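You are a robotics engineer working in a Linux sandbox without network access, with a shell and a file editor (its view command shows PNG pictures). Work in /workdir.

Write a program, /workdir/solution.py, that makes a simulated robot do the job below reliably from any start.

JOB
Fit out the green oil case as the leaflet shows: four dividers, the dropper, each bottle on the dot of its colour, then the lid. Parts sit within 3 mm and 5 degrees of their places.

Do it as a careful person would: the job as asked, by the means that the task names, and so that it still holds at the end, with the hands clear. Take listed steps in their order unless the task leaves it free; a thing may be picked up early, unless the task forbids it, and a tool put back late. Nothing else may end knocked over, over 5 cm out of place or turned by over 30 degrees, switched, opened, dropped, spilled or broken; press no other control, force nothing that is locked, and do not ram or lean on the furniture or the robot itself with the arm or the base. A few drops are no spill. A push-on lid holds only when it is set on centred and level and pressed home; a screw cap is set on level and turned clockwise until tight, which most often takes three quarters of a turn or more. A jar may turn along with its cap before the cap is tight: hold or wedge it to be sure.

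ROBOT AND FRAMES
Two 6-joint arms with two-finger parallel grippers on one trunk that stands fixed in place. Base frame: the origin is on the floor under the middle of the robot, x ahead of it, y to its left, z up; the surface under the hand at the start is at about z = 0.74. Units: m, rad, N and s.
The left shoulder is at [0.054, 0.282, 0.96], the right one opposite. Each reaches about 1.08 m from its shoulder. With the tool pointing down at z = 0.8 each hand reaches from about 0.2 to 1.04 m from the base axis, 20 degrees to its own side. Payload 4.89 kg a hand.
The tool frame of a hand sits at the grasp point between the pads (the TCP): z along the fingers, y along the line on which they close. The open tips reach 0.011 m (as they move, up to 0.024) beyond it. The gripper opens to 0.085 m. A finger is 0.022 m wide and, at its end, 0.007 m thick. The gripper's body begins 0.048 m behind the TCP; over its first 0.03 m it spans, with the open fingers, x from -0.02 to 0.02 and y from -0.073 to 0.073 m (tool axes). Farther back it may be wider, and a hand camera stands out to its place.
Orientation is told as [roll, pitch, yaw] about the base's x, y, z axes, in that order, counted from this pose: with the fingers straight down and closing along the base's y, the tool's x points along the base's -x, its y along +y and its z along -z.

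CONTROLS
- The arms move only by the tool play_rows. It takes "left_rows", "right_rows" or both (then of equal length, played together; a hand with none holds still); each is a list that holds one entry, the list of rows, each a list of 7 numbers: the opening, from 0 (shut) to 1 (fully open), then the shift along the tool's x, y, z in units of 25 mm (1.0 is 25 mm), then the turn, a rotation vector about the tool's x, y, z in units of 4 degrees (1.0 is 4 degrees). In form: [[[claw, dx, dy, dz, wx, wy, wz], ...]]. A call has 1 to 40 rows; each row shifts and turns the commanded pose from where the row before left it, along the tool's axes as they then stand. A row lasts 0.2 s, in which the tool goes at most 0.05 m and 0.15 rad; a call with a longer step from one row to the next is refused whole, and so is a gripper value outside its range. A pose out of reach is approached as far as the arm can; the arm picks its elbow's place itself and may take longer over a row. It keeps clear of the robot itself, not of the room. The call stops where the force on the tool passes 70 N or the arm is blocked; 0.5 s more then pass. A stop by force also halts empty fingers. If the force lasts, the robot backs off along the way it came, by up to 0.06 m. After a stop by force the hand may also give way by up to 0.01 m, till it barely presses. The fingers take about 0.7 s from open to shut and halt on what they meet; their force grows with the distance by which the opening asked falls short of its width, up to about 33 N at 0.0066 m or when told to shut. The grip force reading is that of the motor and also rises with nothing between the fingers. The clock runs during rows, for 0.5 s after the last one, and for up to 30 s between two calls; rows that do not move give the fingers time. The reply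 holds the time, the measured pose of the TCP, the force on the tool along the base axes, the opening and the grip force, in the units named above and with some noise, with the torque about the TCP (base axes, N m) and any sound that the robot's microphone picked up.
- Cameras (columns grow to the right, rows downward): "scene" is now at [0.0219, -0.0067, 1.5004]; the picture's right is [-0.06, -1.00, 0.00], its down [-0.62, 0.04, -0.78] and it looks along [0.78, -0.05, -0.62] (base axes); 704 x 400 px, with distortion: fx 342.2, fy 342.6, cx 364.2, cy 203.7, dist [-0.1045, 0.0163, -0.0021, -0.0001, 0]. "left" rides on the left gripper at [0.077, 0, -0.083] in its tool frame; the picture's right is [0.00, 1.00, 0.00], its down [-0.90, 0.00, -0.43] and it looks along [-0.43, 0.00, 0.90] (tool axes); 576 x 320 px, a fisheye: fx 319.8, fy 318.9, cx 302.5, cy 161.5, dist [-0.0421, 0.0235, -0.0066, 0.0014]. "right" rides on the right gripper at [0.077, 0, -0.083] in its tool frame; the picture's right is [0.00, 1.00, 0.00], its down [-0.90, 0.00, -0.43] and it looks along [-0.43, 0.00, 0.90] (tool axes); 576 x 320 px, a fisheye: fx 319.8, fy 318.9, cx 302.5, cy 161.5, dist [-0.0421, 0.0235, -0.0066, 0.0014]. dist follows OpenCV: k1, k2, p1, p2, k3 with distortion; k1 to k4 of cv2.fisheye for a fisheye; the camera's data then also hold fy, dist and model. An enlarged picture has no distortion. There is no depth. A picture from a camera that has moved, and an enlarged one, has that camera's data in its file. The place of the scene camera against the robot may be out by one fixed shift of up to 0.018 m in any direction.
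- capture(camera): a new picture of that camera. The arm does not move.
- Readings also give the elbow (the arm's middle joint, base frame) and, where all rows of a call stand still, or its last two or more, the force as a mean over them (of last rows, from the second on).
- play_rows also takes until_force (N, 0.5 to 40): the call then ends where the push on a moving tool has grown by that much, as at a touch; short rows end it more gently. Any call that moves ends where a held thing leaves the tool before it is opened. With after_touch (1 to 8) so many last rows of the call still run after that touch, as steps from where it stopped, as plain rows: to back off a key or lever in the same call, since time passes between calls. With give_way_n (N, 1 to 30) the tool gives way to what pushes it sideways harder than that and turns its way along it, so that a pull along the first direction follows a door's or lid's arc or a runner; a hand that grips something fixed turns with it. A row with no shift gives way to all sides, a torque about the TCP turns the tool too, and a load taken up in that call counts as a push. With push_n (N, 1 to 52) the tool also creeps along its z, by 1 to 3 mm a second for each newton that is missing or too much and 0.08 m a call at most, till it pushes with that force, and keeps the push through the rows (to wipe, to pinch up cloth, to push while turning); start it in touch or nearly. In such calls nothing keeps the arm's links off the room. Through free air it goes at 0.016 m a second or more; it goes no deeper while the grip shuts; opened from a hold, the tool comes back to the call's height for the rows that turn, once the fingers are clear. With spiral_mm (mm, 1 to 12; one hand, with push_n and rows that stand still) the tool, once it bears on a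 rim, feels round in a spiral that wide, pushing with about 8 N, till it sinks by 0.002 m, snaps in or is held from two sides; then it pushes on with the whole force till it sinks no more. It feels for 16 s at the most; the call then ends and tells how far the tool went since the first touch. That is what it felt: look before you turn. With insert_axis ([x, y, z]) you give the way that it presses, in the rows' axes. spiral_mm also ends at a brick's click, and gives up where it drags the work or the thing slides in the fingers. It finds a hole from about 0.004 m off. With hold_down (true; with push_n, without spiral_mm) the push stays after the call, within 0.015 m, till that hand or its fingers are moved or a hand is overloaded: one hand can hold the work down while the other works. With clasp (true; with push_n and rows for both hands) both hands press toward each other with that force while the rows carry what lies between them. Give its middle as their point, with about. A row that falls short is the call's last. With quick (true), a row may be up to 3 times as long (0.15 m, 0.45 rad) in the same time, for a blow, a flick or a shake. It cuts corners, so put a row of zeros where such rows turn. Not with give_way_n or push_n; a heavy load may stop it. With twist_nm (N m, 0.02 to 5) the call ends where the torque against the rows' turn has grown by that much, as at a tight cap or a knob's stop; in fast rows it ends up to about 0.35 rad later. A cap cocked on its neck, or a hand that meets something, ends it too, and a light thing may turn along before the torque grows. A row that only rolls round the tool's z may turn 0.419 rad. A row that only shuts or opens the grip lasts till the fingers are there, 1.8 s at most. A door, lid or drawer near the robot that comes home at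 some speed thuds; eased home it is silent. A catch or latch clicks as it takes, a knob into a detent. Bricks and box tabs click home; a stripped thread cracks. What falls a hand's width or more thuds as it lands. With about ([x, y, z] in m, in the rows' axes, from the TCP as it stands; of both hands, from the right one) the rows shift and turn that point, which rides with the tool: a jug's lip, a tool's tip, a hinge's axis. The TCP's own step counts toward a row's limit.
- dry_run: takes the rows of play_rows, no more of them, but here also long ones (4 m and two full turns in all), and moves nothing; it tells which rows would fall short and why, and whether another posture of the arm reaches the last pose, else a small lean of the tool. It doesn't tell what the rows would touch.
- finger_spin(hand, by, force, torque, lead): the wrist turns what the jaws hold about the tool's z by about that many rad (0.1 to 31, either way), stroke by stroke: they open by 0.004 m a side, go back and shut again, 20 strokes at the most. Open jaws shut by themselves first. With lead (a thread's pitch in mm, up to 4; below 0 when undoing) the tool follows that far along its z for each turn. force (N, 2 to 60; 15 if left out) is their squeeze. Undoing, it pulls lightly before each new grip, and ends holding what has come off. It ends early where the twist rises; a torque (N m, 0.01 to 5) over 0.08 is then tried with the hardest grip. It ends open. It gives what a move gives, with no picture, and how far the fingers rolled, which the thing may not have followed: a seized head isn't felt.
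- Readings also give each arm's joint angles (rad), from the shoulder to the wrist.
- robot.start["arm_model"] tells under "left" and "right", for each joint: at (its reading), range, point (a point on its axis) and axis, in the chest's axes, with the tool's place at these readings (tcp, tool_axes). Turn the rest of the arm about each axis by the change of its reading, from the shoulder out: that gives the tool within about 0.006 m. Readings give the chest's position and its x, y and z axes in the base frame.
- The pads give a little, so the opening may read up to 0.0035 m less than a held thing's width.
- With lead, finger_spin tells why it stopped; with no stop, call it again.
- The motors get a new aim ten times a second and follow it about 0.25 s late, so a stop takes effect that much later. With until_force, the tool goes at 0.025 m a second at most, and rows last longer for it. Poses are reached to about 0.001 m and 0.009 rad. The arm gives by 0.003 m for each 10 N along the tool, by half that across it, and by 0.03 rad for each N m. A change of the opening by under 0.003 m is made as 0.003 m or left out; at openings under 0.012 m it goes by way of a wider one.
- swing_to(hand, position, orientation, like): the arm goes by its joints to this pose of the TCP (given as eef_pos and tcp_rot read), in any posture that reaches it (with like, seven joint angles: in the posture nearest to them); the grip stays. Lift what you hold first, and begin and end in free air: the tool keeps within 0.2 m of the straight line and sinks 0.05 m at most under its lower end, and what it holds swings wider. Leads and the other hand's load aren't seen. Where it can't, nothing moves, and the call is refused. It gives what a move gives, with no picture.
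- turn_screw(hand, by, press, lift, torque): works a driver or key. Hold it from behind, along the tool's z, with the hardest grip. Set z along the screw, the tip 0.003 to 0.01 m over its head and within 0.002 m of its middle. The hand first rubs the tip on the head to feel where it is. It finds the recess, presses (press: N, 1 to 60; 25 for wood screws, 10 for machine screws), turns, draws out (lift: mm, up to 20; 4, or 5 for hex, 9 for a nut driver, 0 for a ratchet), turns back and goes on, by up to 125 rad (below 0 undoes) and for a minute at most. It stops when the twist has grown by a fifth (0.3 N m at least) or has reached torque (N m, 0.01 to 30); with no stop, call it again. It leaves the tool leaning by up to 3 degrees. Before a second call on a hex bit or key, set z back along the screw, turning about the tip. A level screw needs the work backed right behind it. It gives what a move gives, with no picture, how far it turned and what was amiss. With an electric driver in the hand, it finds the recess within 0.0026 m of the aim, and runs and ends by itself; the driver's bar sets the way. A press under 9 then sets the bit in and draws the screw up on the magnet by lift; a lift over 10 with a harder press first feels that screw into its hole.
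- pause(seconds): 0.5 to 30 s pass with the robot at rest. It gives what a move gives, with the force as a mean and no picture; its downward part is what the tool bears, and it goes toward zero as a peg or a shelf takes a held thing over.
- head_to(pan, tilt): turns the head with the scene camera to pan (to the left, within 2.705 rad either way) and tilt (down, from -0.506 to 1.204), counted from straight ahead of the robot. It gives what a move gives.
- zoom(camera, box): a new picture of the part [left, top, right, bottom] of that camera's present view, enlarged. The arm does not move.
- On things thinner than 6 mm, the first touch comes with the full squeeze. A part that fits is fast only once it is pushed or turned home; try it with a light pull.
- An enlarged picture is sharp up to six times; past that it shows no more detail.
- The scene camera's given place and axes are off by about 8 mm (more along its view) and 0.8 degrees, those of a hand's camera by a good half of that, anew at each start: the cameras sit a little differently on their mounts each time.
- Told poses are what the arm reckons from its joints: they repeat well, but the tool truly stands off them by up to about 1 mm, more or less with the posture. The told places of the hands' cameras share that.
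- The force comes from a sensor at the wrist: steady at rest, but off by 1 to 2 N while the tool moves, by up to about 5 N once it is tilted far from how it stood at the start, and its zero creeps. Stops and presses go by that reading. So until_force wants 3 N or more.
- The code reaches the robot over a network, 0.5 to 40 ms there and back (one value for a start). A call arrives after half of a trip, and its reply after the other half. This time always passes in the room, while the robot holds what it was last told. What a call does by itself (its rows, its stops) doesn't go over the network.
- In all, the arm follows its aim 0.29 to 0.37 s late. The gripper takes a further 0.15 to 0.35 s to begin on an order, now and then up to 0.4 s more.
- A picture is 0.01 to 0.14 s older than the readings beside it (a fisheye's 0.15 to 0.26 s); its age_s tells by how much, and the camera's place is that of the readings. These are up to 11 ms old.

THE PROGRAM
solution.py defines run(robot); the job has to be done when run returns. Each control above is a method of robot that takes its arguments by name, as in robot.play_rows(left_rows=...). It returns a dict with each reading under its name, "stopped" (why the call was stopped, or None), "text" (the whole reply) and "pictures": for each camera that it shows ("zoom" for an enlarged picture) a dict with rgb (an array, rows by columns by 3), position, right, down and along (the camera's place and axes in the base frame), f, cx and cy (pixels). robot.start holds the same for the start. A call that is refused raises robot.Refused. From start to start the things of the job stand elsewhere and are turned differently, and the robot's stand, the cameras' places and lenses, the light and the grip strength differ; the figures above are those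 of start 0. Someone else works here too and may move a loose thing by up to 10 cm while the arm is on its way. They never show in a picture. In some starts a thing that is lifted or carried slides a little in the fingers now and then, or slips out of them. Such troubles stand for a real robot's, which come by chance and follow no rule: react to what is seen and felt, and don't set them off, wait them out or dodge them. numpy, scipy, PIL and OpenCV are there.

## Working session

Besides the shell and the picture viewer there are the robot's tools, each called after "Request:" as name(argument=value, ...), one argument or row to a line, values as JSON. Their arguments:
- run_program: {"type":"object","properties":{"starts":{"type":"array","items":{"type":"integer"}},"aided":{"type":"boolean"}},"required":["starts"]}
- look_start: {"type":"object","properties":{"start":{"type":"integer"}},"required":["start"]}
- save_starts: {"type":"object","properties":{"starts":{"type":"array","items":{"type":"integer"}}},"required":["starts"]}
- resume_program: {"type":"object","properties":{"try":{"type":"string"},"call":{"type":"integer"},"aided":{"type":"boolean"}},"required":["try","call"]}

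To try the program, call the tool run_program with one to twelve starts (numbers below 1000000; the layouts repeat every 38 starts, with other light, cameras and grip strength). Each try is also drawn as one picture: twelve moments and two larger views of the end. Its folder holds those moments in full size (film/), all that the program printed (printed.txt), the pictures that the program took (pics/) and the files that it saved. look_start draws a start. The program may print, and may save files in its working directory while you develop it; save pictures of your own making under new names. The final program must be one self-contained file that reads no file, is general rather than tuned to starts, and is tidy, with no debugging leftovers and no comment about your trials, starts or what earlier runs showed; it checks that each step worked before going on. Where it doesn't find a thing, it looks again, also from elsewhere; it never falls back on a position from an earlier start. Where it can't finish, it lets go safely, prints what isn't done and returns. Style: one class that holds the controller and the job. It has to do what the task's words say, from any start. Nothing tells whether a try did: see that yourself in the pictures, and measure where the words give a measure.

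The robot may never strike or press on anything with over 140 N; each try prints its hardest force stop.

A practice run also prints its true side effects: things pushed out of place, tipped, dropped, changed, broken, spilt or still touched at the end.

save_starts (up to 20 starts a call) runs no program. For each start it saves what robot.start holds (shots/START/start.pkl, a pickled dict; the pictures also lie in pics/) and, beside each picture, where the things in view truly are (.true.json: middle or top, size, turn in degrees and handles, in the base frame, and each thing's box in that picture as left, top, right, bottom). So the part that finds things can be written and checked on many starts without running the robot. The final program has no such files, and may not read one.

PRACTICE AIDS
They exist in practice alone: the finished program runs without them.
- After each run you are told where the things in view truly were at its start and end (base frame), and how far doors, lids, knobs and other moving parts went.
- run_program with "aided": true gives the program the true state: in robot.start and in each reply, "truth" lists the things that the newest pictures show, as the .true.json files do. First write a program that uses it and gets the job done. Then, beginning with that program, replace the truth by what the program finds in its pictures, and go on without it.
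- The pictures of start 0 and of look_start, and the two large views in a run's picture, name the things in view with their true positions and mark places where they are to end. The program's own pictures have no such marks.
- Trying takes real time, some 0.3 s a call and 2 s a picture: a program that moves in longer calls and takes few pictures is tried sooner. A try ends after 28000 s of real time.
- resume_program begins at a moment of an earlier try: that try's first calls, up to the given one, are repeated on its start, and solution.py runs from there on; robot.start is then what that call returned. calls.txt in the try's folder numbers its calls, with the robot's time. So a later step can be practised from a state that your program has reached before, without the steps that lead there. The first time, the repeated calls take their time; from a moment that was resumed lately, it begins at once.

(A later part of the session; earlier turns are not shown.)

```bash
cd /workdir/dev/src; cat d1_things.py d2_arm.py e_ctl.py
```

```text
# ---------------------------------------------------------------- ways to take hold

def grip(point, lean, depth, width, cost, spin=0, side=0, roll=0, grope=0):
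    """A tool pose in a thing's frame, with a point of the thing `depth` mm behind the fingertips.

    The hand goes on by `grope` mm from there, unless it touches the ground first.
    """
    R = turn(X * roll * DEG) @ turn(Z * spin * DEG) @ turn(Y * lean * DEG) @ DOWN
    back = np.array([side * MM, 0, fingertip(width * MM) - depth * MM])
    return SimpleNamespace(tool=frame(np.array(point) * MM - R @ back, R), width=width * MM, cost=cost, grope=grope * MM)


def side_grips(height, leans, bite, width, cost):
    """Grips on a round thing in which the pads reach no more than `bite` mm past its axis."""
    out = []
    for lean in np.outer(leans, (1, -1)).ravel():
        c, s = np.cos(lean * DEG), np.sin(lean * DEG)
        depth = max(3, (bite - 11 * abs(c)) / abs(s))
        side = np.sign(c * s) * max(0, 11 - (bite - depth * abs(s)) / max(abs(c), 0.01)) * (depth == 3)
        out.append(grip((0, 0, height), lean, depth, width, cost + 4 * (lean > 0), side=side))
    return out


def bottle_grips():
    cap = [grip((0, 0, z), lean, 4, 20, cost + 4 * (lean > 0)) for z, cost in ((19, 0), (23, 10)) for lean in (0, -15, 15)]
    cap += side_grips(19, (30, 37, 45, 53, 60), 9.5, 20, 0) + side_grips(21, (30, 45, 60), 7, 20, 20)
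    cap += side_grips(21, (75, 90, 105, 120), 7, 20, 15)
    return cap + side_grips(-8, (45, 60, 75, 90, 105, 120, 135, 150), 8, 25, 5)


def dropper_grips():
    collar = side_grips(8, (90, 75, 105), 5, 16, 0) + side_grips(8, (60, 120, 45, 135, 35, 145), 5.3, 16, 15)
    return collar + [g for z in (22, 34) for g in side_grips(z, (90, 70, 110, 50, 130), 4, 12.6, z)]


def divider_grips():
    return [grip((0, 0, 5), lean, 3, 3, 0) for lean in (0, -15, 15, -30, 30)]


def fallen_divider_grips(pose):
    """From straight above and near an end: the pads then hold it by its edges, or set it upright."""
    roll = np.arctan2(-pose[2, 1], pose[2, 2])
    width, height = np.array([[30, 3], [3, 30]]) @ np.abs([np.sin(roll), np.cos(roll)])
    return [grip((x, 0, 0), 0, height / 2 - gap, width, 10 * gap, spin, roll=roll / DEG, grope=gap + 2)
            for x in (43, -43) for spin in (0, 180) for gap in (2.5, 5, 8)]


def case_grips():
    """On the partition or on one of the walls."""
    walls = [((56, 0, 29), 90, 0), ((-56, 0, 35), 90, 25), ((12, 62, 35), 0, 30), ((12, -62, 35), 0, 30)]
    return [grip(point, lean, 3, 7, cost, spin + flip)
            for point, spin, cost in walls for flip in (0, 180) for lean in (0, -15, 15, -30, 30)]


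def lid_grips():
    return [grip((0, 0, 57), lean, 5, 22, 0, spin) for spin in range(0, 180, 30) for lean in (0, -15, 15, -30, 30, -45, 45)]


def new_thing(name, parts, grain, freedom, tilts=(0,), grips=(), seat=None, turns=1, swing=180):
    """A thing on the table.

    It rests at one of the `tilts`, is searched for in steps of `freedom` (mm, degrees), looks
    the same after each of so many `turns` about its z, and has its `seat` in the case's frame.
    """
    model = shape(parts, grain, turns > 2)
    return SimpleNamespace(name=name, kind=name.split()[-1], model=model, tilts=tilts, swing=swing, grips=grips, seat=seat,
                           freedom=np.array(freedom) * np.repeat((MM, DEG), 3), flat=not any(freedom[3:5]),
                           symmetry=frame(R=turn(Z * np.arange(turns)[:, None] * 2 * np.pi / turns)),
                           middle=(model.corners.min(0) + model.corners.max(0)) / 2, size=norm(np.ptp(model.corners, axis=0)) / 2,
                           pose=None, info=None, found=False, in_case=None, tries=0, lost=0, mirages=[])


def leaflet_steps():
    """The parts that go into the case, step by step; within a step their order is free."""
    def divider(material, at, spin):
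        return new_thing(f"{material} divider", divider_parts(material), 1.5, (10, 10, 4, 2, 2, 10), (0, 90), divider_grips(),
                         frame(np.array([*at, 21]) * MM, turn(Z * spin * DEG)), 2)

    bottles = [new_thing(f"{colour} bottle", bottle_parts(colour), 2, (7, 7, 5, 15, 15, 25), (0, 90, 50),
                         bottle_grips(), frame(np.array([*at, 36]) * MM), 24) for colour, at in DOTS.items()]
    dropper = new_thing("dropper", dropper_parts(), 1.5, (7, 7, 4, 5, 5, 20), (90,), dropper_grips(),
                        frame(np.array([69.4, 0, 46]) * MM, turn(-X * 90 * DEG)), 24)
    lid = new_thing("lid", lid_parts(), 3, (25, 25, 4, 3, 3, 20), (0,), lid_grips(), frame(np.array([12, 0, 29.5]) * MM), 2)
    return [[divider("pale", (0, y), 0) for y in (20, -20)], [divider("dark", (x, 0), 90) for x in (18, -18)],
            [dropper], bottles[:3], bottles[3:6], bottles[6:], [lid]]


def stand_in(thing, pose):
    return SimpleNamespace(model=thing.model, pose=pose)


def righted(in_hand):
    """A divider's pose in the fingers once the pads have turned it parallel to them."""
    face = in_hand[:3, 1] * np.sign(in_hand[1, 1])
    return frame(in_hand[:3, 3] * (1, 0, 1), turn(unit(np.cross(face, Y)) * angle(face, Y)) @ in_hand[:3, :3])


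def laid(thing, spot, R):
    """The pose in which a thing, turned by R, rests with its middle over a spot."""
    return frame(spot - np.r_[R[:2] @ thing.middle, (thing.model.corners @ R[2]).min()], R)


def deviation(thing, pose, goal):
    """How far a pose is from a goal, in metres and radians, the thing's symmetry aside."""
    if thing.model.round:
        return norm(pose[:3, 3] - goal[:3, 3]), angle(pose[:3, 2], goal[:3, 2])
    return norm(pose[:3, 3] - goal[:3, 3]), norm(rotvec(inv(goal @ thing.symmetry) @ pose), axis=1).min()


# ---------------------------------------------------------------- the arms

HANDS = ("left", "right")
OTHER = {"left": "right", "right": "left"}
OPEN = 0.0853
UPPER, FORE, SIDE, WRIST, HAND = 0.425, 0.392, 0.134, 0.1, 0.242
SHOULDER = {"left": np.array([0.06, 0.42, 0.96]), "right": np.array([0.06, -0.42, 0.96])}
INWARD = {"left": -1, "right": 1}


def joints(hand, T):
    """Pan, shoulder, elbow, tool pitch, tool roll and spin for tool poses; NaN out of reach."""
    wrist = T[..., :3, 3] - HAND * T[..., :3, 2] - SHOULDER[hand]
    out = np.maximum(norm(wrist[..., :2], axis=-1), SIDE)
    pan = np.arctan2(wrist[..., 1], wrist[..., 0]) - np.arcsin(INWARD[hand] * SIDE / out)
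    R = turn(-Z * pan[..., None]) @ T[..., :3, :3]
    pitch = np.arctan2(-R[..., 0, 2], -R[..., 2, 2])
    roll = np.arcsin(np.clip(R[..., 1, 2], -1, 1))
    ahead = np.sqrt(out ** 2 - SIDE ** 2) - WRIST * np.cos(pitch)
    above = wrist[..., 2] + WRIST * np.sin(pitch)
    bend = (ahead ** 2 + above ** 2 - UPPER ** 2 - FORE ** 2) / (2 * UPPER * FORE)
    elbow = np.arccos(np.where(abs(bend) <= 1, bend, np.nan))
    shoulder = np.arctan2(ahead, above) - np.arctan2(FORE * np.sin(elbow), UPPER + FORE * np.cos(elbow))
    rest = (turn(Y * pitch[..., None]) @ turn(X * roll[..., None]) @ DOWN).swapaxes(-1, -2) @ R
    return np.stack([pan, shoulder, elbow, pitch, roll, np.arctan2(rest[..., 1, 0], rest[..., 0, 0])], -1)


def skeleton(hand, q):
    """The tool's pose at these joints, and the places of the elbow and the three wrist joints."""
    pan, shoulder, elbow, pitch, roll, spin = np.moveaxis(q[..., None], -2, 0)
    plane = turn(Z * pan)
    ahead, aside = plane[..., 0], plane[..., 1] * INWARD[hand] * SIDE
    bend = SHOULDER[hand] + UPPER * (ahead * np.sin(shoulder) + Z * np.cos(shoulder))
    first = bend + FORE * (ahead * np.sin(shoulder + elbow) + Z * np.cos(shoulder + elbow))
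    last = first + aside + WRIST * (ahead * np.cos(pitch) - Z * np.sin(pitch))
    R = plane @ turn(Y * pitch) @ turn(X * roll) @ DOWN @ turn(Z * spin)
    return frame(last + HAND * R[..., 2], R), np.stack([bend, first, first + aside, last], -2)


def reachable(q):
    return (q[..., 2] > 0.1) & (q[..., 2] < 2.6) & (abs(q[..., 5]) < 2.88) & (abs(q[..., 3:5]) < 1.1).all(-1)


def arm_solids(hand, tool):
    """Rough solids round the arm's links, in the base frame."""
    bend, first, second, last = skeleton(hand, np.nan_to_num(joints(hand, tool)))[1] / MM
    aside = second - first
    ball = drum((-60, 35), (0, 68), (60, 35), sides=8)
    links = ((SHOULDER[hand] / MM + aside, bend + aside), (bend + aside, bend), (bend, first), (first, second), (second, last))
    return [solid(np.vstack([a + ball, b + ball])) for a, b in links]


@lru_cache(maxsize=None)
def gripper_points(width_mm):
    """Points over the gripper's surface, stood off from it more the farther they are from the tips."""
    rng, out = np.random.default_rng(0), []
    steps = [(11, 4), (22, 8), (9, 4)] + [(3, 0), (5, 0.5), (8, 2)] * 2
    for corners, (spacing, margin) in zip(gripper_parts(width_mm * MM), steps):
        body = solid(corners)
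        points, normals = skin(body, spacing * MM, rng)
        lines = np.array(list(creases(body, spacing * MM)))
        out += [points + normals * margin * MM, lines[:, 0] + unit(lines[:, 2] + lines[:, 3]) * margin * MM, body.corners]
    return np.vstack(out).astype(np.float32)


# ---------------------------------------------------------------- the relief of the table

CELL, CORNER, EXTENT = 1.5 * MM, np.array([0.3, -0.9]), (670, 1200)


def relief(things):
    """The height above the table of the highest of these things, over a grid."""
    heights = np.zeros(EXTENT, np.float32)
    for thing in things:
        for body in thing.model.solids:
            corners = (carry(thing.pose, body.corners)[:, :2] - CORNER) / CELL
            i0, j0 = np.clip(corners.min(0).astype(int), 0, EXTENT)
            i1, j1 = np.clip(corners.max(0).astype(int) + 2, 0, EXTENT)
            cells = np.mgrid[i0:i1, j0:j1].reshape(2, -1).T
            feet = carry(inv(thing.pose), np.c_[CORNER + cells * CELL, np.full(len(cells), TABLE)])
            enter, leave = pierce(body, feet, thing.pose[2:3, :3], 0.0)
            patch = heights[i0:i1, j0:j1]
            np.maximum(patch, np.where(enter < leave, leave, 0).reshape(patch.shape), out=patch)
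    return heights


def widened(heights, margin):
    size = 2 * round(margin / CELL) + 1
    return cv2.dilate(heights, cv2.getStructuringElement(cv2.MORPH_ELLIPSE, (size, size)))


def headroom(maps, poses, points):
    """For each relief and pose, the least height of the points above the relief."""
    out = np.zeros((len(maps), len(poses)))
    for k in range(0, len(poses), 200):
        T = poses[k:k + 200].astype(np.float32)
        x, y, z = (T[:, :3, :3] @ points.T + T[:, :3, 3:]).transpose(1, 0, 2)
        i, j = (np.clip(((v - float(v0)) / CELL + 0.5).astype(np.int32), 0, n - 1) for v, v0, n in zip((x, y), CORNER, EXTENT))
        for row, heights in zip(out, maps):
            row[k:k + 200] = (z - heights.take(i * EXTENT[1] + j)).min(1) - TABLE
    return out


GROUND = ([solid(box((0, 2000), (-1000, 1000), (-50, 0)))], frame(Z * TABLE), 0.7 * MM)
# The inside of the case, where colours are lost in the shade.
SHADE = [solid(box((-52.8, 79.8), (-61.8, 61.8), (0, 35)))]
HOUSING = [solid(box((37, 97), (-14, 14), (-78, -118)))]
HOVER = 0.08
# Clearances from roomy to tight: mm beside and under the gripper, mm of spare opening, and cost.
CLEARANCES = ((6, 2.3, 18, 0), (4.5, 2.3, 13, 10), (3, 2.3, 10, 25), (1.5, 1.5, 7, 70), (0, 0.7, 5, 200))


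class Trouble(Exception):
    """A step did not work out and may be tried again."""


class CaseFitter:
    """The controller of the two arms and the job itself."""

    def __init__(self, robot):
        self.robot = robot
        self.state = robot.start
        self.rng = np.random.default_rng(0)
        self.densities = material_densities()
        self.likely = likely_cells(self.densities)
        self.lens = dict(robot.start["pictures"])
        self.mount = {hand: inv(self.tool(hand)) @ told_pose(self.lens[hand]) for hand in HANDS}
        self.correction = {camera: np.eye(4) for camera in self.lens}
        self.cast = {camera: np.ones(3) for camera in self.lens}
        self.aim = {hand: self.tool(hand) for hand in HANDS}
        self.opening = {hand: OPEN for hand in HANDS}
        self.held = {hand: None for hand in HANDS}
        self.trouble = None
        self.case = new_thing("case", case_parts(), 3, (20, 20, 0, 0, 0, 12), grips=case_grips())
        self.leaflet = new_thing("leaflet", leaflet_parts(), 5, (30, 40, 0, 0, 0, 5), swing=15)
        self.tray = new_thing("tray", tray_parts(), 5, (40, 40, 0, 0, 0, 15), swing=45)
        self.rack = new_thing("rack", rack_parts(), 5, (40, 40, 0, 0, 0, 15), swing=45)
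        self.steps = leaflet_steps()
        self.parts = sum(self.steps, [])
        self.dividers, self.dropper, self.bottles, self.lid = self.parts[:4], self.parts[4], self.parts[5:-1], self.parts[-1]
        self.things = [self.leaflet, self.case, self.tray, self.rack] + self.parts

    # ------------------------------------------------------------ moving

    def tool(self, hand):
        R = Rotation.from_euler("xyz", self.state[hand + "_tcp_rot"]).as_matrix() @ DOWN
        return frame(self.state[hand + "_eef_pos"], R)

    def width(self, hand):
        return self.state[hand + "_width"]

    def is_at(self, hand, pose, slack):
        """Whether the tool is within `slack` mm of a pose, and within half as many degrees."""
        off = inv(self.tool(hand)) @ pose
        return norm(off[:3, 3]) < slack * MM and norm(rotvec(off)) < slack / 2 * DEG

    def play(self, hand, poses, rest=2, **guards):
        """Leads the tool through poses, one row each; tells why it was stopped, if it was."""
        steps = [inv(a) @ b for a, b in zip([self.aim[hand], *poses], poses)]
        rows = [[*(step[:3, 3] / 0.025), *(rotvec(step) / (4 * DEG))] for step in steps] + [[0] * 6] * rest
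        rows = np.c_[np.full(len(rows), min(1, self.opening[hand] / OPEN)), rows].tolist()
        for k in range(0, len(rows), 40):
            try:
                self.state = self.robot.play_rows(**{hand + "_rows": [rows[k:k + 40]]}, **guards)
            except self.robot.Refused as refusal:
                self.aim[hand] = self.tool(hand)
                raise Trouble(f"a move was refused ({refusal})") from refusal
            if self.state["stopped"]:
                break
        self.aim[hand] = poses[-1] if poses else self.aim[hand]
        if self.state["stopped"] or not self.is_at(hand, self.aim[hand], 3):
            self.aim[hand] = self.tool(hand)
        thing = self.held[hand]
        if thing is not None:
            self.note(thing, self.tool(hand) @ thing.in_hand)
            if self.width(hand) < min(thing.gripped / 2, 5 * MM):
                self.held[hand], thing.found = None, False
                thing.lost += 1
                raise Trouble(f"the {thing.name} slipped out of the fingers")
        return self.state["stopped"]

    def slide(self, hand, goal, step=0.03, **options):
        """Moves the tool along a straight line."""
        start = self.aim[hand]
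        way = np.r_[goal[:3, 3] - start[:3, 3], rotvec(goal @ inv(start))]
        count = int(max(norm(way[:3]) / step, norm(way[3:]) / 0.12)) + 1
        return self.play(hand, [nudged(start, way * (k + 1) / count) for k in range(count)], **options)

    def align(self, hand, goal):
        """Brings the tool onto a pose as closely as the arm's steps allow."""
        for attempt in range(3):
            if self.is_at(hand, goal, 0.5 + 0.3 * attempt):
                return
            if attempt:
                self.aim[hand] = self.tool(hand)
            if self.slide(hand, goal, 0.02):
                raise Trouble("the hand was stopped on its way")

    def travel(self, hand, goal):
        """Swings the arm to a pose, lifted on the way as high as it takes to clear everything."""
        self.make_room(hand)
        start, end = joints(hand, self.tool(hand)), joints(hand, goal)
        if np.isnan(start[2]):
            start = joints(hand, nudged(self.tool(hand), np.r_[-3 * MM * X, 0, 0, 0]))
        if np.isnan([start, end]).any():
            raise Trouble("a pose is out of reach")
        heights = [widened(self.relief(self.held[hand]), 0.015)]
        points = self.bulk(hand)
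        share = np.linspace(0, 1, 40)[:, None]
        way = start + (end - start) * share
        lift = np.zeros(len(way))
        for _ in range(40):
            poses, links = skeleton(hand, way - lift[:, None] * np.eye(6)[1])
            low = np.minimum(headroom(heights, poses, points)[0], self.wrist_room(heights[0], links)) < 0.015
            if not low.any():
                break
            lift += 0.015 * low
        lift = np.max(lift[None] - 0.5 * abs(share - share.T), 1)
        way = np.vstack([start, way - lift[:, None] * np.eye(6)[1], end])
        poses = skeleton(hand, way)[0]
        effort = np.maximum(norm(np.diff(poses[:, :3, 3], axis=0), axis=1) / 0.042,
                            norm(rotvec(inv(poses[:-1]) @ poses[1:]), axis=1) / 0.125)
        effort = np.r_[0, np.cumsum(effort + 1e-9)]
        stops = np.linspace(0, effort[-1], int(effort[-1]) + 2)[1:]
        if self.play(hand, list(skeleton(hand, np.array([np.interp(stops, effort, q) for q in way.T]).T)[0])):
            raise Trouble("the arm was stopped on its way")

    def bulk(self, hand):
        """Points on the gripper and on what it holds, in the tool's frame."""
        points = [gripper_points(round(max(self.width(hand), self.opening[hand]) / MM))[::2]]
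        thing = self.held[hand]
        if thing is not None:
            points += [carry(thing.in_hand, p) for p in (thing.model.corners, thing.model.points[:600])]
        return np.vstack(points).astype(np.float32)

    @staticmethod
    def wrist_room(heights, links):
        """How far the wrist's housings stay above a relief."""
        ball = (drum((-66, 0), (-58, 32), (-35, 56), (0, 66), sides=12) * MM).astype(np.float32)
        return headroom([heights], frame(links[:, 1:].reshape(-1, 3)), ball).reshape(-1, 3).min(1)

    def relief(self, *without):
        return relief([thing for thing in self.things if thing.found and all(thing is not other for other in without)])

    def make_room(self, hand):
        """Parks the other arm before this one goes out over the table."""
        other = OTHER[hand]
        if self.held[other] is None and self.tool(other)[0, 3] > 0.4 > self.tool(hand)[0, 3]:
            self.park(other)

    def park(self, hand):
        self.travel(hand, frame((0.36, -0.38 * INWARD[hand], 1.0), DOWN))

    def set_fingers(self, hand, opening):
        self.opening[hand] = min(opening, OPEN)
        self.play(hand, [], rest=4)

    # ------------------------------------------------------------ seeing

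    def camera_pose(self, camera):
        return told_pose(self.lens[camera]) if camera == "scene" else self.tool(camera) @ self.mount[camera]

    def look(self, camera, points):
        """An enlarged picture of the part of a camera's view that holds these points."""
        lens = self.lens[camera]
        x, y, z = carry(inv(self.camera_pose(camera)), points).T
        off = np.arctan2(np.hypot(x, y), z)
        if camera == "scene":
            off = np.tan(off) * (1 + lens["dist"][0] * np.tan(off) ** 2 + lens["dist"][1] * np.tan(off) ** 4)
        pixels = unit(np.c_[x, y]) * off[:, None] * lens["f"] + (lens["cx"], lens["cy"])
        size = np.array(lens["rgb"].shape[1::-1])
        low, high = np.clip(pixels.min(0) - 10, 0, size), np.clip(pixels.max(0) + 10, 0, size)
        span = np.clip(high - low, (110, 66), (400, 320) if camera == "scene" else (310, 310))
        low = np.clip((low + high - span) / 2, 0, size - span)
        picture = self.robot.zoom(camera=camera, box=np.r_[low, low + span].round().tolist())["pictures"]["zoom"]
        return self.view_of(camera, picture)

    def look_at(self, things, *cameras):
        points = np.vstack([carry(thing.pose, thing.model.corners) for thing in things])
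        return [self.look(camera, points) for camera in cameras]

    def view_of(self, camera, picture):
        white = table_colour(picture["rgb"], self.cast[camera])
        self.cast[camera] = 0.7 * self.cast[camera] + 0.3 * white / white.mean()
        view = SimpleNamespace(camera=camera, image=(picture["rgb"] / white).astype(np.float32), f=picture["f"],
                               centre=np.array([picture["cx"], picture["cy"]]), told=told_pose(picture), blockers=[],
                               carrier=np.eye(4) if camera == "scene" else self.tool(camera))
        self.correct(view)
        for hand in HANDS:
            solids = [solid(corners) for corners in gripper_parts(self.width(hand))]
            view.blockers.append((solids[3:] + (solids[:2] + HOUSING) * (hand != camera), self.tool(hand), 0.8 * MM))
            if self.held[hand] is not None:
                view.blockers.append((self.held[hand].model.solids, self.held[hand].pose, MM))
            if hand != camera:
                view.blockers.append((arm_solids(hand, self.tool(hand)), np.eye(4), 0.0))
        read_colours(view, self.densities, self.likely)
        return view

    def correct(self, view):
        view.pose = view.carrier @ self.correction[view.camera] @ inv(view.carrier) @ view.told

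    def peer(self, hand, point, distance, yaw=0.0, slant=25.0, aside=0.0):
        """Puts a hand's camera where it looks at a point, as near to the asked way as the arm can.

        The yaw counts from the arm's direction; `aside` shifts the camera across its line of sight.
        """
        ahead = np.arctan2(*(point - SHOULDER[hand])[1::-1])
        yaws, leans, backs = np.array(list(product((0, -15, 15, -30, 30), np.arange(0, 46, 5), (1, 1.15, 1.3, 1.6)))).T
        R = turn(Z * ahead) @ turn(-Y * leans[:, None] * DEG) @ turn(Z * (yaw + yaws[:, None]) * DEG)
        R = R @ turn(-Y * (slant - 25) * DEG) @ DOWN
        eye = np.c_[np.full(len(R), aside), np.zeros(len(R)), distance * backs]
        poses = frame(point - np.einsum("nij,nj->ni", R, carry(self.mount[hand], eye)), R)
        q = joints(hand, poses)
        clear = headroom([widened(self.relief(self.held[hand]), 0.02)], poses, self.bulk(hand))[0] > 0.03
        cost = np.where(reachable(q) & (q[:, 2] > 0.3) & clear, abs(yaws) / 2 + leans + 70 * backs, np.inf)
        if np.isinf(cost.min()):
            return False
        self.travel(hand, poses[cost.argmin()])
        return True
```

```bash
cd /workdir/dev/src; cat f1_see.py f2_plan.py
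```

```text
    def views_of(self, hand, point, radius, yaws, slant=22.0):
        """Pictures of a spot on the table from several sides."""
        return [self.look(hand, ring(point, radius)) for yaw in yaws if self.peer(hand, point, 0.1 + 1.2 * radius, yaw, slant)]

    def table_views(self):
        """The whole table through the scene camera, with both arms out of the way."""
        for hand in HANDS:
            if self.tool(hand)[0, 3] > 0.4:
                self.park(hand)
        tiles = [box(xs, ys, (740, 790)) for xs in ((480, 790), (780, 1130)) for ys in ((-20, 560), (-560, 20))]
        return [self.look("scene", tile * MM) for tile in tiles]

    def overviews(self, hand):
        """One half of the table through that side's hand camera."""
        spots = ((0.93, 0.2, 20), (0.95, 0.4, -20), (0.7, 0.38, -10), (0.7, 0.15, 10))
        return [view for x, y, yaw in spots
                for view in self.views_of(hand, np.array([x, -y * INWARD[hand], TABLE + 0.02]), 0.22, [yaw * INWARD[hand]], 15)]

    # ------------------------------------------------------------ finding things

    def note(self, thing, pose):
        """Records where a thing is; what sits in the case goes along with it."""
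        thing.pose, thing.found = pose, True
        for part in self.parts if thing is self.case else ():
            if part.in_case is not None:
                part.pose = pose @ part.in_case

    def others(self, thing):
        """The other known things that rest on the table."""
        return [other for other in self.things if other.found and all(other is not t for t in (thing, *self.held.values()))]

    def neighbours(self, thing, gap):
        """The things near this one that are not seated in the case."""
        return [other for other in self.others(thing) if other.in_case is None
                and norm(other.pose[:2, 3] - thing.pose[:2, 3]) < gap + thing.size + other.size]

    def measure(self, thing, guess, trust, views, reach):
        """Fits a thing's model to the views and tells whether edges and colours bear the fit out."""
        blockers, filled = [GROUND], False
        for other in self.others(thing):
            rides = thing is self.case and other.in_case is not None
            pose, filled = guess @ other.in_case if rides else other.pose, filled or rides
            if norm(pose[:3, 3] - guess[:3, 3]) < 0.05 + other.size + thing.size:
                blockers.append((other.model.solids, pose, 0.7 * MM))
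        fit = fit_edges(thing.model, guess, trust, views, blockers, reach)
        if filled or (thing is not self.case and self.case.found):
            blockers.append((SHADE, fit.pose if filled else self.case.pose, 0.0))
        fit.colour = agreement(thing.model, fit.pose, views, blockers, self.likely)
        fit.good = fit.count >= 25 and fit.support > 0.4 and fit.colour > 0.5 and fit.support * fit.colour > 0.28
        fit.merit = fit.support * fit.colour * fit.count ** 0.25
        return fit

    def track(self, thing, views):
        """Refines a thing's pose, if it is still where it was."""
        drift = belief((2, 2, 0.1), (0.05, 0.05, 1)) if thing.flat else belief((2, 2, 0.5), (1, 1, 2))
        fit = self.measure(thing, thing.pose, inv(inv(thing.info) + inv(drift)), views, 5 * MM)
        if fit.good:
            thing.info = fit.info
            self.note(thing, fit.pose)
        return fit

    def best_fit(self, thing, views, guesses=()):
        """Looks for a thing all over these views, and at some guessed poses."""
        cells = [unexplained(thing.model, view, self.others(thing)) for view in views]
        ways = [(tilt, (0,) if thing.flat else (0, 8, 8, 16), thing.freedom) for tilt in thing.tilts]
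        if thing.lost and not thing.flat:
            tumbling = np.maximum(thing.freedom, np.repeat((6 * MM, 14 * DEG), 3))
            ways += [(tilt, (0, 8, 8, 16, 39), tumbling) for tilt in ((15,) if thing is self.lid else (25, 60, 90, 130))]
        likeliest = []
        for tilt, bases, freedom in ways:
            poses = seeds(thing.model, tilt, thing.swing, bases, views, cells, self.rng, 2000)
            if len(poses):
                likeliest += zip(*climb(thing.model, poses, freedom, views, cells, self.rng))
        likeliest.sort(key=lambda pair: -pair[1])
        fits = [self.loose_fit(thing, pose, views) for pose in guesses]
        for rank, (pose, score) in enumerate(likeliest[:10]):
            if not any(fit.good for fit in fits) or (rank < 3 + len(ways) and score > 0.6 * likeliest[0][1]):
                fits.append(self.loose_fit(thing, pose, views))
        if fits and thing.size > 0.1:
            pose, middle = max(fits, key=lambda fit: fit.merit).pose, frame(thing.middle)
            fits += [self.loose_fit(thing, pose @ middle @ frame(R=turn(Z * k * np.pi / 2)) @ inv(middle), views) for k in range(4)]
        return max((fit for fit in fits if fit.good), key=lambda fit: fit.merit, default=None)

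    def loose_fit(self, thing, guess, views):
        """A fit from a rough guess; it only counts where the thing can really be."""
        reach = (5 + 50 * thing.size) * MM
        if thing.flat:
            fit = self.measure(thing, levelled(guess), belief((15, 15, 0.5), (0.2, 0.2, 5)), views, reach)
        else:
            fit = self.measure(thing, guess, belief((8, 8, 4), 8), views, reach)
            corners = carry(fit.pose, thing.model.corners)
            ground = [GROUND[:2]] + [(mat.model.solids[:1], mat.pose) for mat in (self.tray, self.rack) if mat.found]
            fit.good &= not any(inside(solids, carry(inv(pose), corners + 5 * MM * Z)).any() for solids, pose in ground)
            fit.pose = raised(fit.pose, max(0, TABLE - corners[:, 2].min()))
        taken = [other.pose for other in self.others(thing) if not other.flat] + thing.mirages
        fit.merit *= 0.5 ** sum(norm(pose[:3, 3] - fit.pose[:3, 3]) < 0.012 for pose in taken)
        fit.good &= in_work_area(fit.pose)
        fit.good &= thing is self.leaflet or any(in_picture(view, project(view, carry(fit.pose, thing.middle))[0]) for view in views)
        return fit

    def search(self, thing, views, guesses=(), support=0.0):
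        """Finds a thing afresh in these views, or marks it as lost."""
        fit = self.best_fit(thing, views, guesses)
        thing.found = fit is not None and fit.support > support
        if thing.found:
            thing.info = fit.info
            self.note(thing, fit.pose)
        return thing.found

    def find(self, thing):
        """Looks for a thing that is not where it was: first round that place, then everywhere."""
        thing.lost += 1
        if thing.pose is not None and not any(pose is thing.pose for pose in thing.mirages[1:]):
            spot = np.r_[thing.pose[:2, 3], TABLE + 0.02]
            if self.search(thing, self.views_of(self.nearest_hand(spot), spot, 0.12 + thing.size, (-30, 30), 15), support=0.55):
                return
        views = self.table_views()
        if self.search(thing, views, support=0.6) and not thing.mirages[1:]:
            return
        if not self.search(thing, views + self.overviews("left") + self.overviews("right")):
            raise Trouble(f"the {thing.name} is nowhere to be seen")

    def nearest_hand(self, point):
        """The hand to look at a point with: one that holds something, else the nearer, favouring one that is out."""
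        return min(HANDS, key=lambda hand: norm(point - SHOULDER[hand]) - 0.08 * (self.tool(hand)[0, 3] > 0.4)
                   - (self.held[hand] is not None))

    def inspect(self, thing):
        """Measures a thing and its neighbours from close by."""
        for _ in range(3):
            if not thing.found:
                self.find(thing)
            spot, yaw = carry(thing.pose, thing.middle), self.rng.uniform(-10, 10) * min(thing.tries, 3)
            views = self.views_of(self.nearest_hand(spot), spot, 0.05 + thing.size, (yaw - 35, yaw + 35))
            if not self.search(thing, views, [thing.pose], max(0.6 - 0.02 * len(thing.mirages), 0.48)):
                thing.mirages.append(thing.pose)
                continue
            near = self.neighbours(thing, 0.03)
            fits = [self.track(other, views) for other in near]
            for other, fit in zip(near, fits):
                if other.grips and fit.count > 100 and not fit.good and not self.search(other, views, support=0.6):
                    self.find(other)
            if norm(carry(thing.pose, thing.middle) - spot) < 0.03:
                thing.mirages.clear()
                return
        raise Trouble(f"the {thing.name} could not be measured")

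    def calibrate_hand(self, hand):
        """Finds out how a hand's camera sits, from views of the case from all sides."""
        side, case = INWARD[hand], self.case
        for _ in range(3):
            if not case.found:
                self.find(case)
            middle, views = carry(case.pose, case.middle), []
            for distance, yaw, slant, aside in ((0.36, 0, 25, 0), (0.24, -60 * side, 20, 0), (0.24, 0, 25, 0.09),
                                                (0.24, 0, 25, -0.09), (0.24, 70 * side, 20, 0)):
                if self.peer(hand, middle, distance, yaw, slant, aside):
                    views.append(self.look(hand, ring(middle, 0.5 * distance)))
            poses = [climb(case.model, case.pose[None], case.freedom + 6 * MM * np.eye(6)[2], [view],
                           [unexplained(case.model, view, [])], self.rng)[0][0] for view in views]
            fits = [self.measure(case, pose, belief(8, (1, 1, 3)), [view], 8 * MM) for pose, view in zip(poses, views)]
            for _ in range(3):
                sightings = [(view, fit.marks[0], levelled(case.pose)) for view, fit in zip(views, fits) if fit.good]
                if len(sightings) < 3:
                    break
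                self.correction[hand], step = camera_error(sightings, belief((40, 40, 0.05), (0.03, 0.03, 5)))
                case.pose, case.info = nudged(levelled(case.pose), step), belief(0.5, 0.2)
                for view in views:
                    self.correct(view)
                fits = [self.measure(case, case.pose, belief(2, 0.4), [view], 4 * MM) for view in views]
            else:
                if all(fit.good and deviation(case, fit.pose, case.pose)[0] < 1.5 * MM for fit in fits):
                    return views
            self.correction[hand], case.found = np.eye(4), False
        raise Trouble(f"the {hand} camera could not be calibrated")

    def calibrate_scene(self, views):
        """Finds out how the scene camera sits: first by the case, then by all that the hands have measured."""
        for things in ([self.case], [thing for thing in self.others(None) if thing.flat]):
            sightings = []
            for thing in things:
                fit = (self.best_fit(thing, views) if len(things) == 1
                       else self.measure(thing, thing.pose, belief(6, 0.5), views, 8 * MM))
                if fit and fit.good:
                    sightings += [(view, marks, levelled(thing.pose)) for view, marks in zip(views, fit.marks) if marks]
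            if sightings:
                self.correction["scene"], _ = camera_error(sightings, belief(0.01, 0.01))
            for view in views:
                self.correct(view)

    def tie_scene(self, view):
        """Shifts the scene camera so that it shows the case just where a hand's camera has seen it."""
        fit = self.measure(self.case, self.case.pose, belief((3, 3, 0.1), 0.1), [view], 4 * MM)
        if fit.good:
            self.correction["scene"] = frame(self.case.pose[:3, 3] - fit.pose[:3, 3]) @ self.correction["scene"]
            self.correct(view)

    def survey(self):
        """Calibrates the cameras and finds every thing on the table."""
        for hand in HANDS:
            self.park(hand)
        self.state = self.robot.head_to(pan=0, tilt=0.7)
        self.lens["scene"] = self.robot.capture(camera="scene")["pictures"]["scene"]
        views = [self.look("scene", box((650, 1100), (-300, 300), (740, 800)) * MM)]
        for thing in (self.leaflet, self.case):
            if not self.search(thing, views):
                self.search(thing, self.table_views())
        left, right = (self.calibrate_hand(hand)[:1] + self.overviews(hand) for hand in HANDS)
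        views = left + right
        for thing, side in ((self.leaflet, views), (self.lid, left), (self.tray, right)):
            if not self.search(thing, side, [thing.pose] * thing.found):
                self.search(thing, views)
        scene = self.table_views()
        self.calibrate_scene(scene)
        filled = self.best_fit(new_thing("rack", rack_parts(True), 4, (30, 30, 0, 0, 0, 12), swing=45), left + scene)
        for thing, slot in zip([self.rack] + self.dividers, [np.eye(4)] + SLOTS) if filled else ():
            thing.pose, thing.info, thing.found = filled.pose @ slot, belief(1, 0.5), True
        for thing in sorted(self.bottles, key=lambda bottle: "white" in bottle.name):
            self.search(thing, views + scene)
        self.search(self.dropper, views + scene, [self.tray.pose @ saddle for saddle in SADDLES if self.tray.found])
        return True

    # ------------------------------------------------------------ planning

    def surroundings(self, *without):
        """The relief of everything but these things, widened for each grade of clearance."""
        heights = self.relief(*without)
        return [widened(heights, side * MM) for side, *_ in CLEARANCES]

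    def options(self, hand, thing, pose, grips, around, gap=1.0):
        """For each grip on a thing at a pose: the cost, tool pose and opening of the best way to do it.

        `gap` scales the spare opening; letting go needs less of it than taking hold.
        """
        tools = pose @ thing.symmetry @ np.array([g.tool for g in grips])[:, None]
        q = joints(hand, tools)
        untried = reachable(q) & reachable(joints(hand, raised(tools, HOVER)))
        untried[untried] = self.wrist_room(around[0], skeleton(hand, q[untried])[1]) > 0.01
        widths = np.array([g.width for g in grips])
        cost, opening = np.full(untried.shape, np.inf), np.zeros(untried.shape)
        own = relief([stand_in(thing, pose)]) if untried.any() else None
        for heights, (_, under, spare, price) in zip(around, CLEARANCES):
            for width in np.unique(widths[untried.any(1)]):
                wide = max(width + max(gap * spare, 5) * MM, 13 * MM)
                todo = untried & (widths == width)[:, None]
                room = headroom([heights, own], tools[todo], gripper_points(round(wide / MM)))
                todo[todo] = (room[0] > under * MM) & (room[1] > 0)
                cost[todo], opening[todo], untried[todo] = price, wide, False
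        strain = (0.25 * angle(tools[..., :3, 2], -Z) / DEG + 4 * abs(q[..., 5]) + 100 * np.maximum(abs(q[..., 5]) - 2.6, 0)
                  + 15 * abs(q[..., 0]) + 60 * np.maximum(0.6 - q[..., 2], 0) + 100 * np.maximum(abs(q[..., 3:5]).max(-1) - 0.95, 0))
        cost += np.nan_to_num(strain)
        return [SimpleNamespace(hand=hand, cost=cost[k, s], tool=tools[k, s], opening=opening[k, s], grip=grips[k])
                for k, s in enumerate(cost.argmin(1))]

    def best_move(self, thing, pose, goal, around, takes=None):
        """The cheapest way to take a thing at one pose and leave it at another with one grip."""
        best = SimpleNamespace(cost=np.inf)
        for hand in HANDS:
            ways = takes[hand] if takes else self.options(hand, thing, pose, thing.grips, around)
            ways = [way for way in ways if way.cost < np.inf]
            for take, leave in zip(ways, self.options(hand, thing, goal, [way.grip for way in ways], around, 0.5) if ways else ()):
                cost = take.cost + leave.cost + take.grip.cost
                if cost < best.cost:
                    best = SimpleNamespace(cost=cost, take=take, goal=goal)
        return best

    def way_down(self, hand, pose, around):
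        """The way to leave the held thing at a pose, with the grip that the hand has on it."""
        thing = self.held[hand]
        return self.options(hand, thing, pose, [SimpleNamespace(tool=inv(thing.in_hand), width=thing.gripped)], around, 0.5)[0]

    def free_spot(self, wish, radius, *without):
        """The place nearest to a wished one where the table is bare all round."""
        bare = (self.relief(*without) == 0).astype(np.uint8)
        room = cv2.distanceTransform(bare, cv2.DIST_L2, 5)[::6, ::6].ravel() * CELL
        spots = CORNER + np.mgrid[:EXTENT[0]:6, :EXTENT[1]:6].reshape(2, -1).T * CELL
        cost = norm(spots - wish, axis=1) + 8 * np.maximum(radius - room, 0)
        cost[(spots[:, 0] < 0.58) | (abs(spots[:, 1]) > 0.45) | (room < 0.6 * radius)] = np.inf
        return np.r_[spots[cost.argmin()], TABLE]

    def resting_poses(self, thing):
        """Ways to lay a thing down at a free place in front, where either end is easy to reach."""
        turns = [turn(Z * yaw) for yaw in np.arange(12) * 30 * DEG]
        if thing is self.dropper:
            turns = [R @ turn(X * 94 * DEG) for R in turns]
        elif thing.model.round:
            turns = [R @ turn(X * 90 * DEG) for R in turns] + [np.eye(3)]
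        wishes = np.array([(0.64, 0.24), (0.64, -0.24)]) + self.rng.normal(0, 0.02, 2)
        spots = [self.free_spot(wish, thing.size + 0.06, thing) for wish in wishes]
        return [laid(thing, spot, R) for spot in spots for R in turns]

    def plan(self, thing, *without):
        """The next move that brings a part toward its seat: straight there, or by way of a free place."""
        around, seat = self.surroundings(thing, *without), self.case.pose @ thing.seat
        takes = {hand: self.options(hand, thing, thing.pose, thing.grips, around) for hand in HANDS}
        best = self.best_move(thing, thing.pose, seat, around, takes)
        best.goal = None
        for pose in self.resting_poses(thing) if best.cost > 200 else ():
            move = self.best_move(thing, thing.pose, pose, around, takes)
            if move.cost + 100 < best.cost:
                move.cost += 60 + self.best_move(thing, pose, seat, around).cost
                best = min(best, move, key=lambda m: m.cost)
        for hand in HANDS if thing.kind == "divider" and thing.pose[2, 2] < 0.95 else ():
            for way in self.options(hand, thing, thing.pose, fallen_divider_grips(thing.pose), around, 1.3):
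                best = min(best, SimpleNamespace(cost=way.cost + way.grip.cost + 50, take=way, goal=None), key=lambda m: m.cost)
        return best

    def plan_aside(self, thing):
        """The cheapest move that takes a thing to a free place."""
        around = self.surroundings(thing)
        takes = {hand: self.options(hand, thing, thing.pose, thing.grips, around) for hand in HANDS}
        return min((self.best_move(thing, thing.pose, pose, around, takes) for pose in self.resting_poses(thing)),
                   key=lambda move: move.cost)

    def obstacle(self, thing, cost):
        """A loose neighbour that should make way for a part, or None if that would not help."""
        near = [other for other in self.neighbours(thing, 0.06) if other.seat is not None]
        move = self.plan(thing, *near) if near else None
        if move is None or not move.cost + 150 < cost:
            return None
        room = headroom([widened(relief([other]), 6 * MM) for other in near], move.take.tool[None],
                        gripper_points(round(move.take.opening / MM)))[:, 0]
        return next((near[k] for k in np.argsort(room) if room[k] < 2 * MM and self.plan_aside(near[k]).cost < min(cost, 400)), None)

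    def plan_drag(self, thing):
        """The hand, the pose in which its shut fingers bear on a thing, and the step to drag it by."""
        heights, body, tips = self.relief(thing), carry(thing.pose, thing.model.points[:400]), gripper_points(0)
        ways = drum((0, 0.04), sides=16)
        sunk = min(headroom([heights], np.eye(4)[None], body)[0, 0], 0) - MM
        free = np.min([headroom([heights], frame(ways * share), body)[0] for share in (0.3, 0.6, 1)], 0) > sunk
        roomy = headroom([widened(heights, 0.02)], frame(ways), body)[0] > sunk
        front = unit((0.62, 0.8 * thing.pose[1, 3], 0) - thing.pose[:3, 3] * (1, 1, 0))
        merit = 2 * free + roomy + unit(ways) @ (0.5 * front + self.rng.normal(0, 0.15, 3))
        way, near, own = ways[merit.argmax()], widened(heights, 3 * MM), relief([thing])
        for lean, hand, spin in product(range(0, 61, 10), HANDS, (0, 90, 45, -45)):
            ahead = np.arctan2(*(thing.pose[:3, 3] - SHOULDER[hand])[1::-1])
            R = turn(Z * ahead) @ turn(-Y * lean * DEG) @ turn(Z * spin * DEG) @ DOWN
            tool = frame(carry(thing.pose, thing.middle) - R[:, 2] * (fingertip(0) - 5 * MM * np.sin(lean * DEG)), R)
            tool = raised(tool, -headroom([own], tool[None], tips)[0, 0])
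            poses = np.array([tool, frame(way) @ tool, raised(tool, 0.04)])
            if reachable(joints(hand, poses)).all() and headroom([near], poses, tips).min() > 0.5 * MM:
                return hand, tool, way
        raise Trouble(f"there is no way to take the {thing.name}")
```

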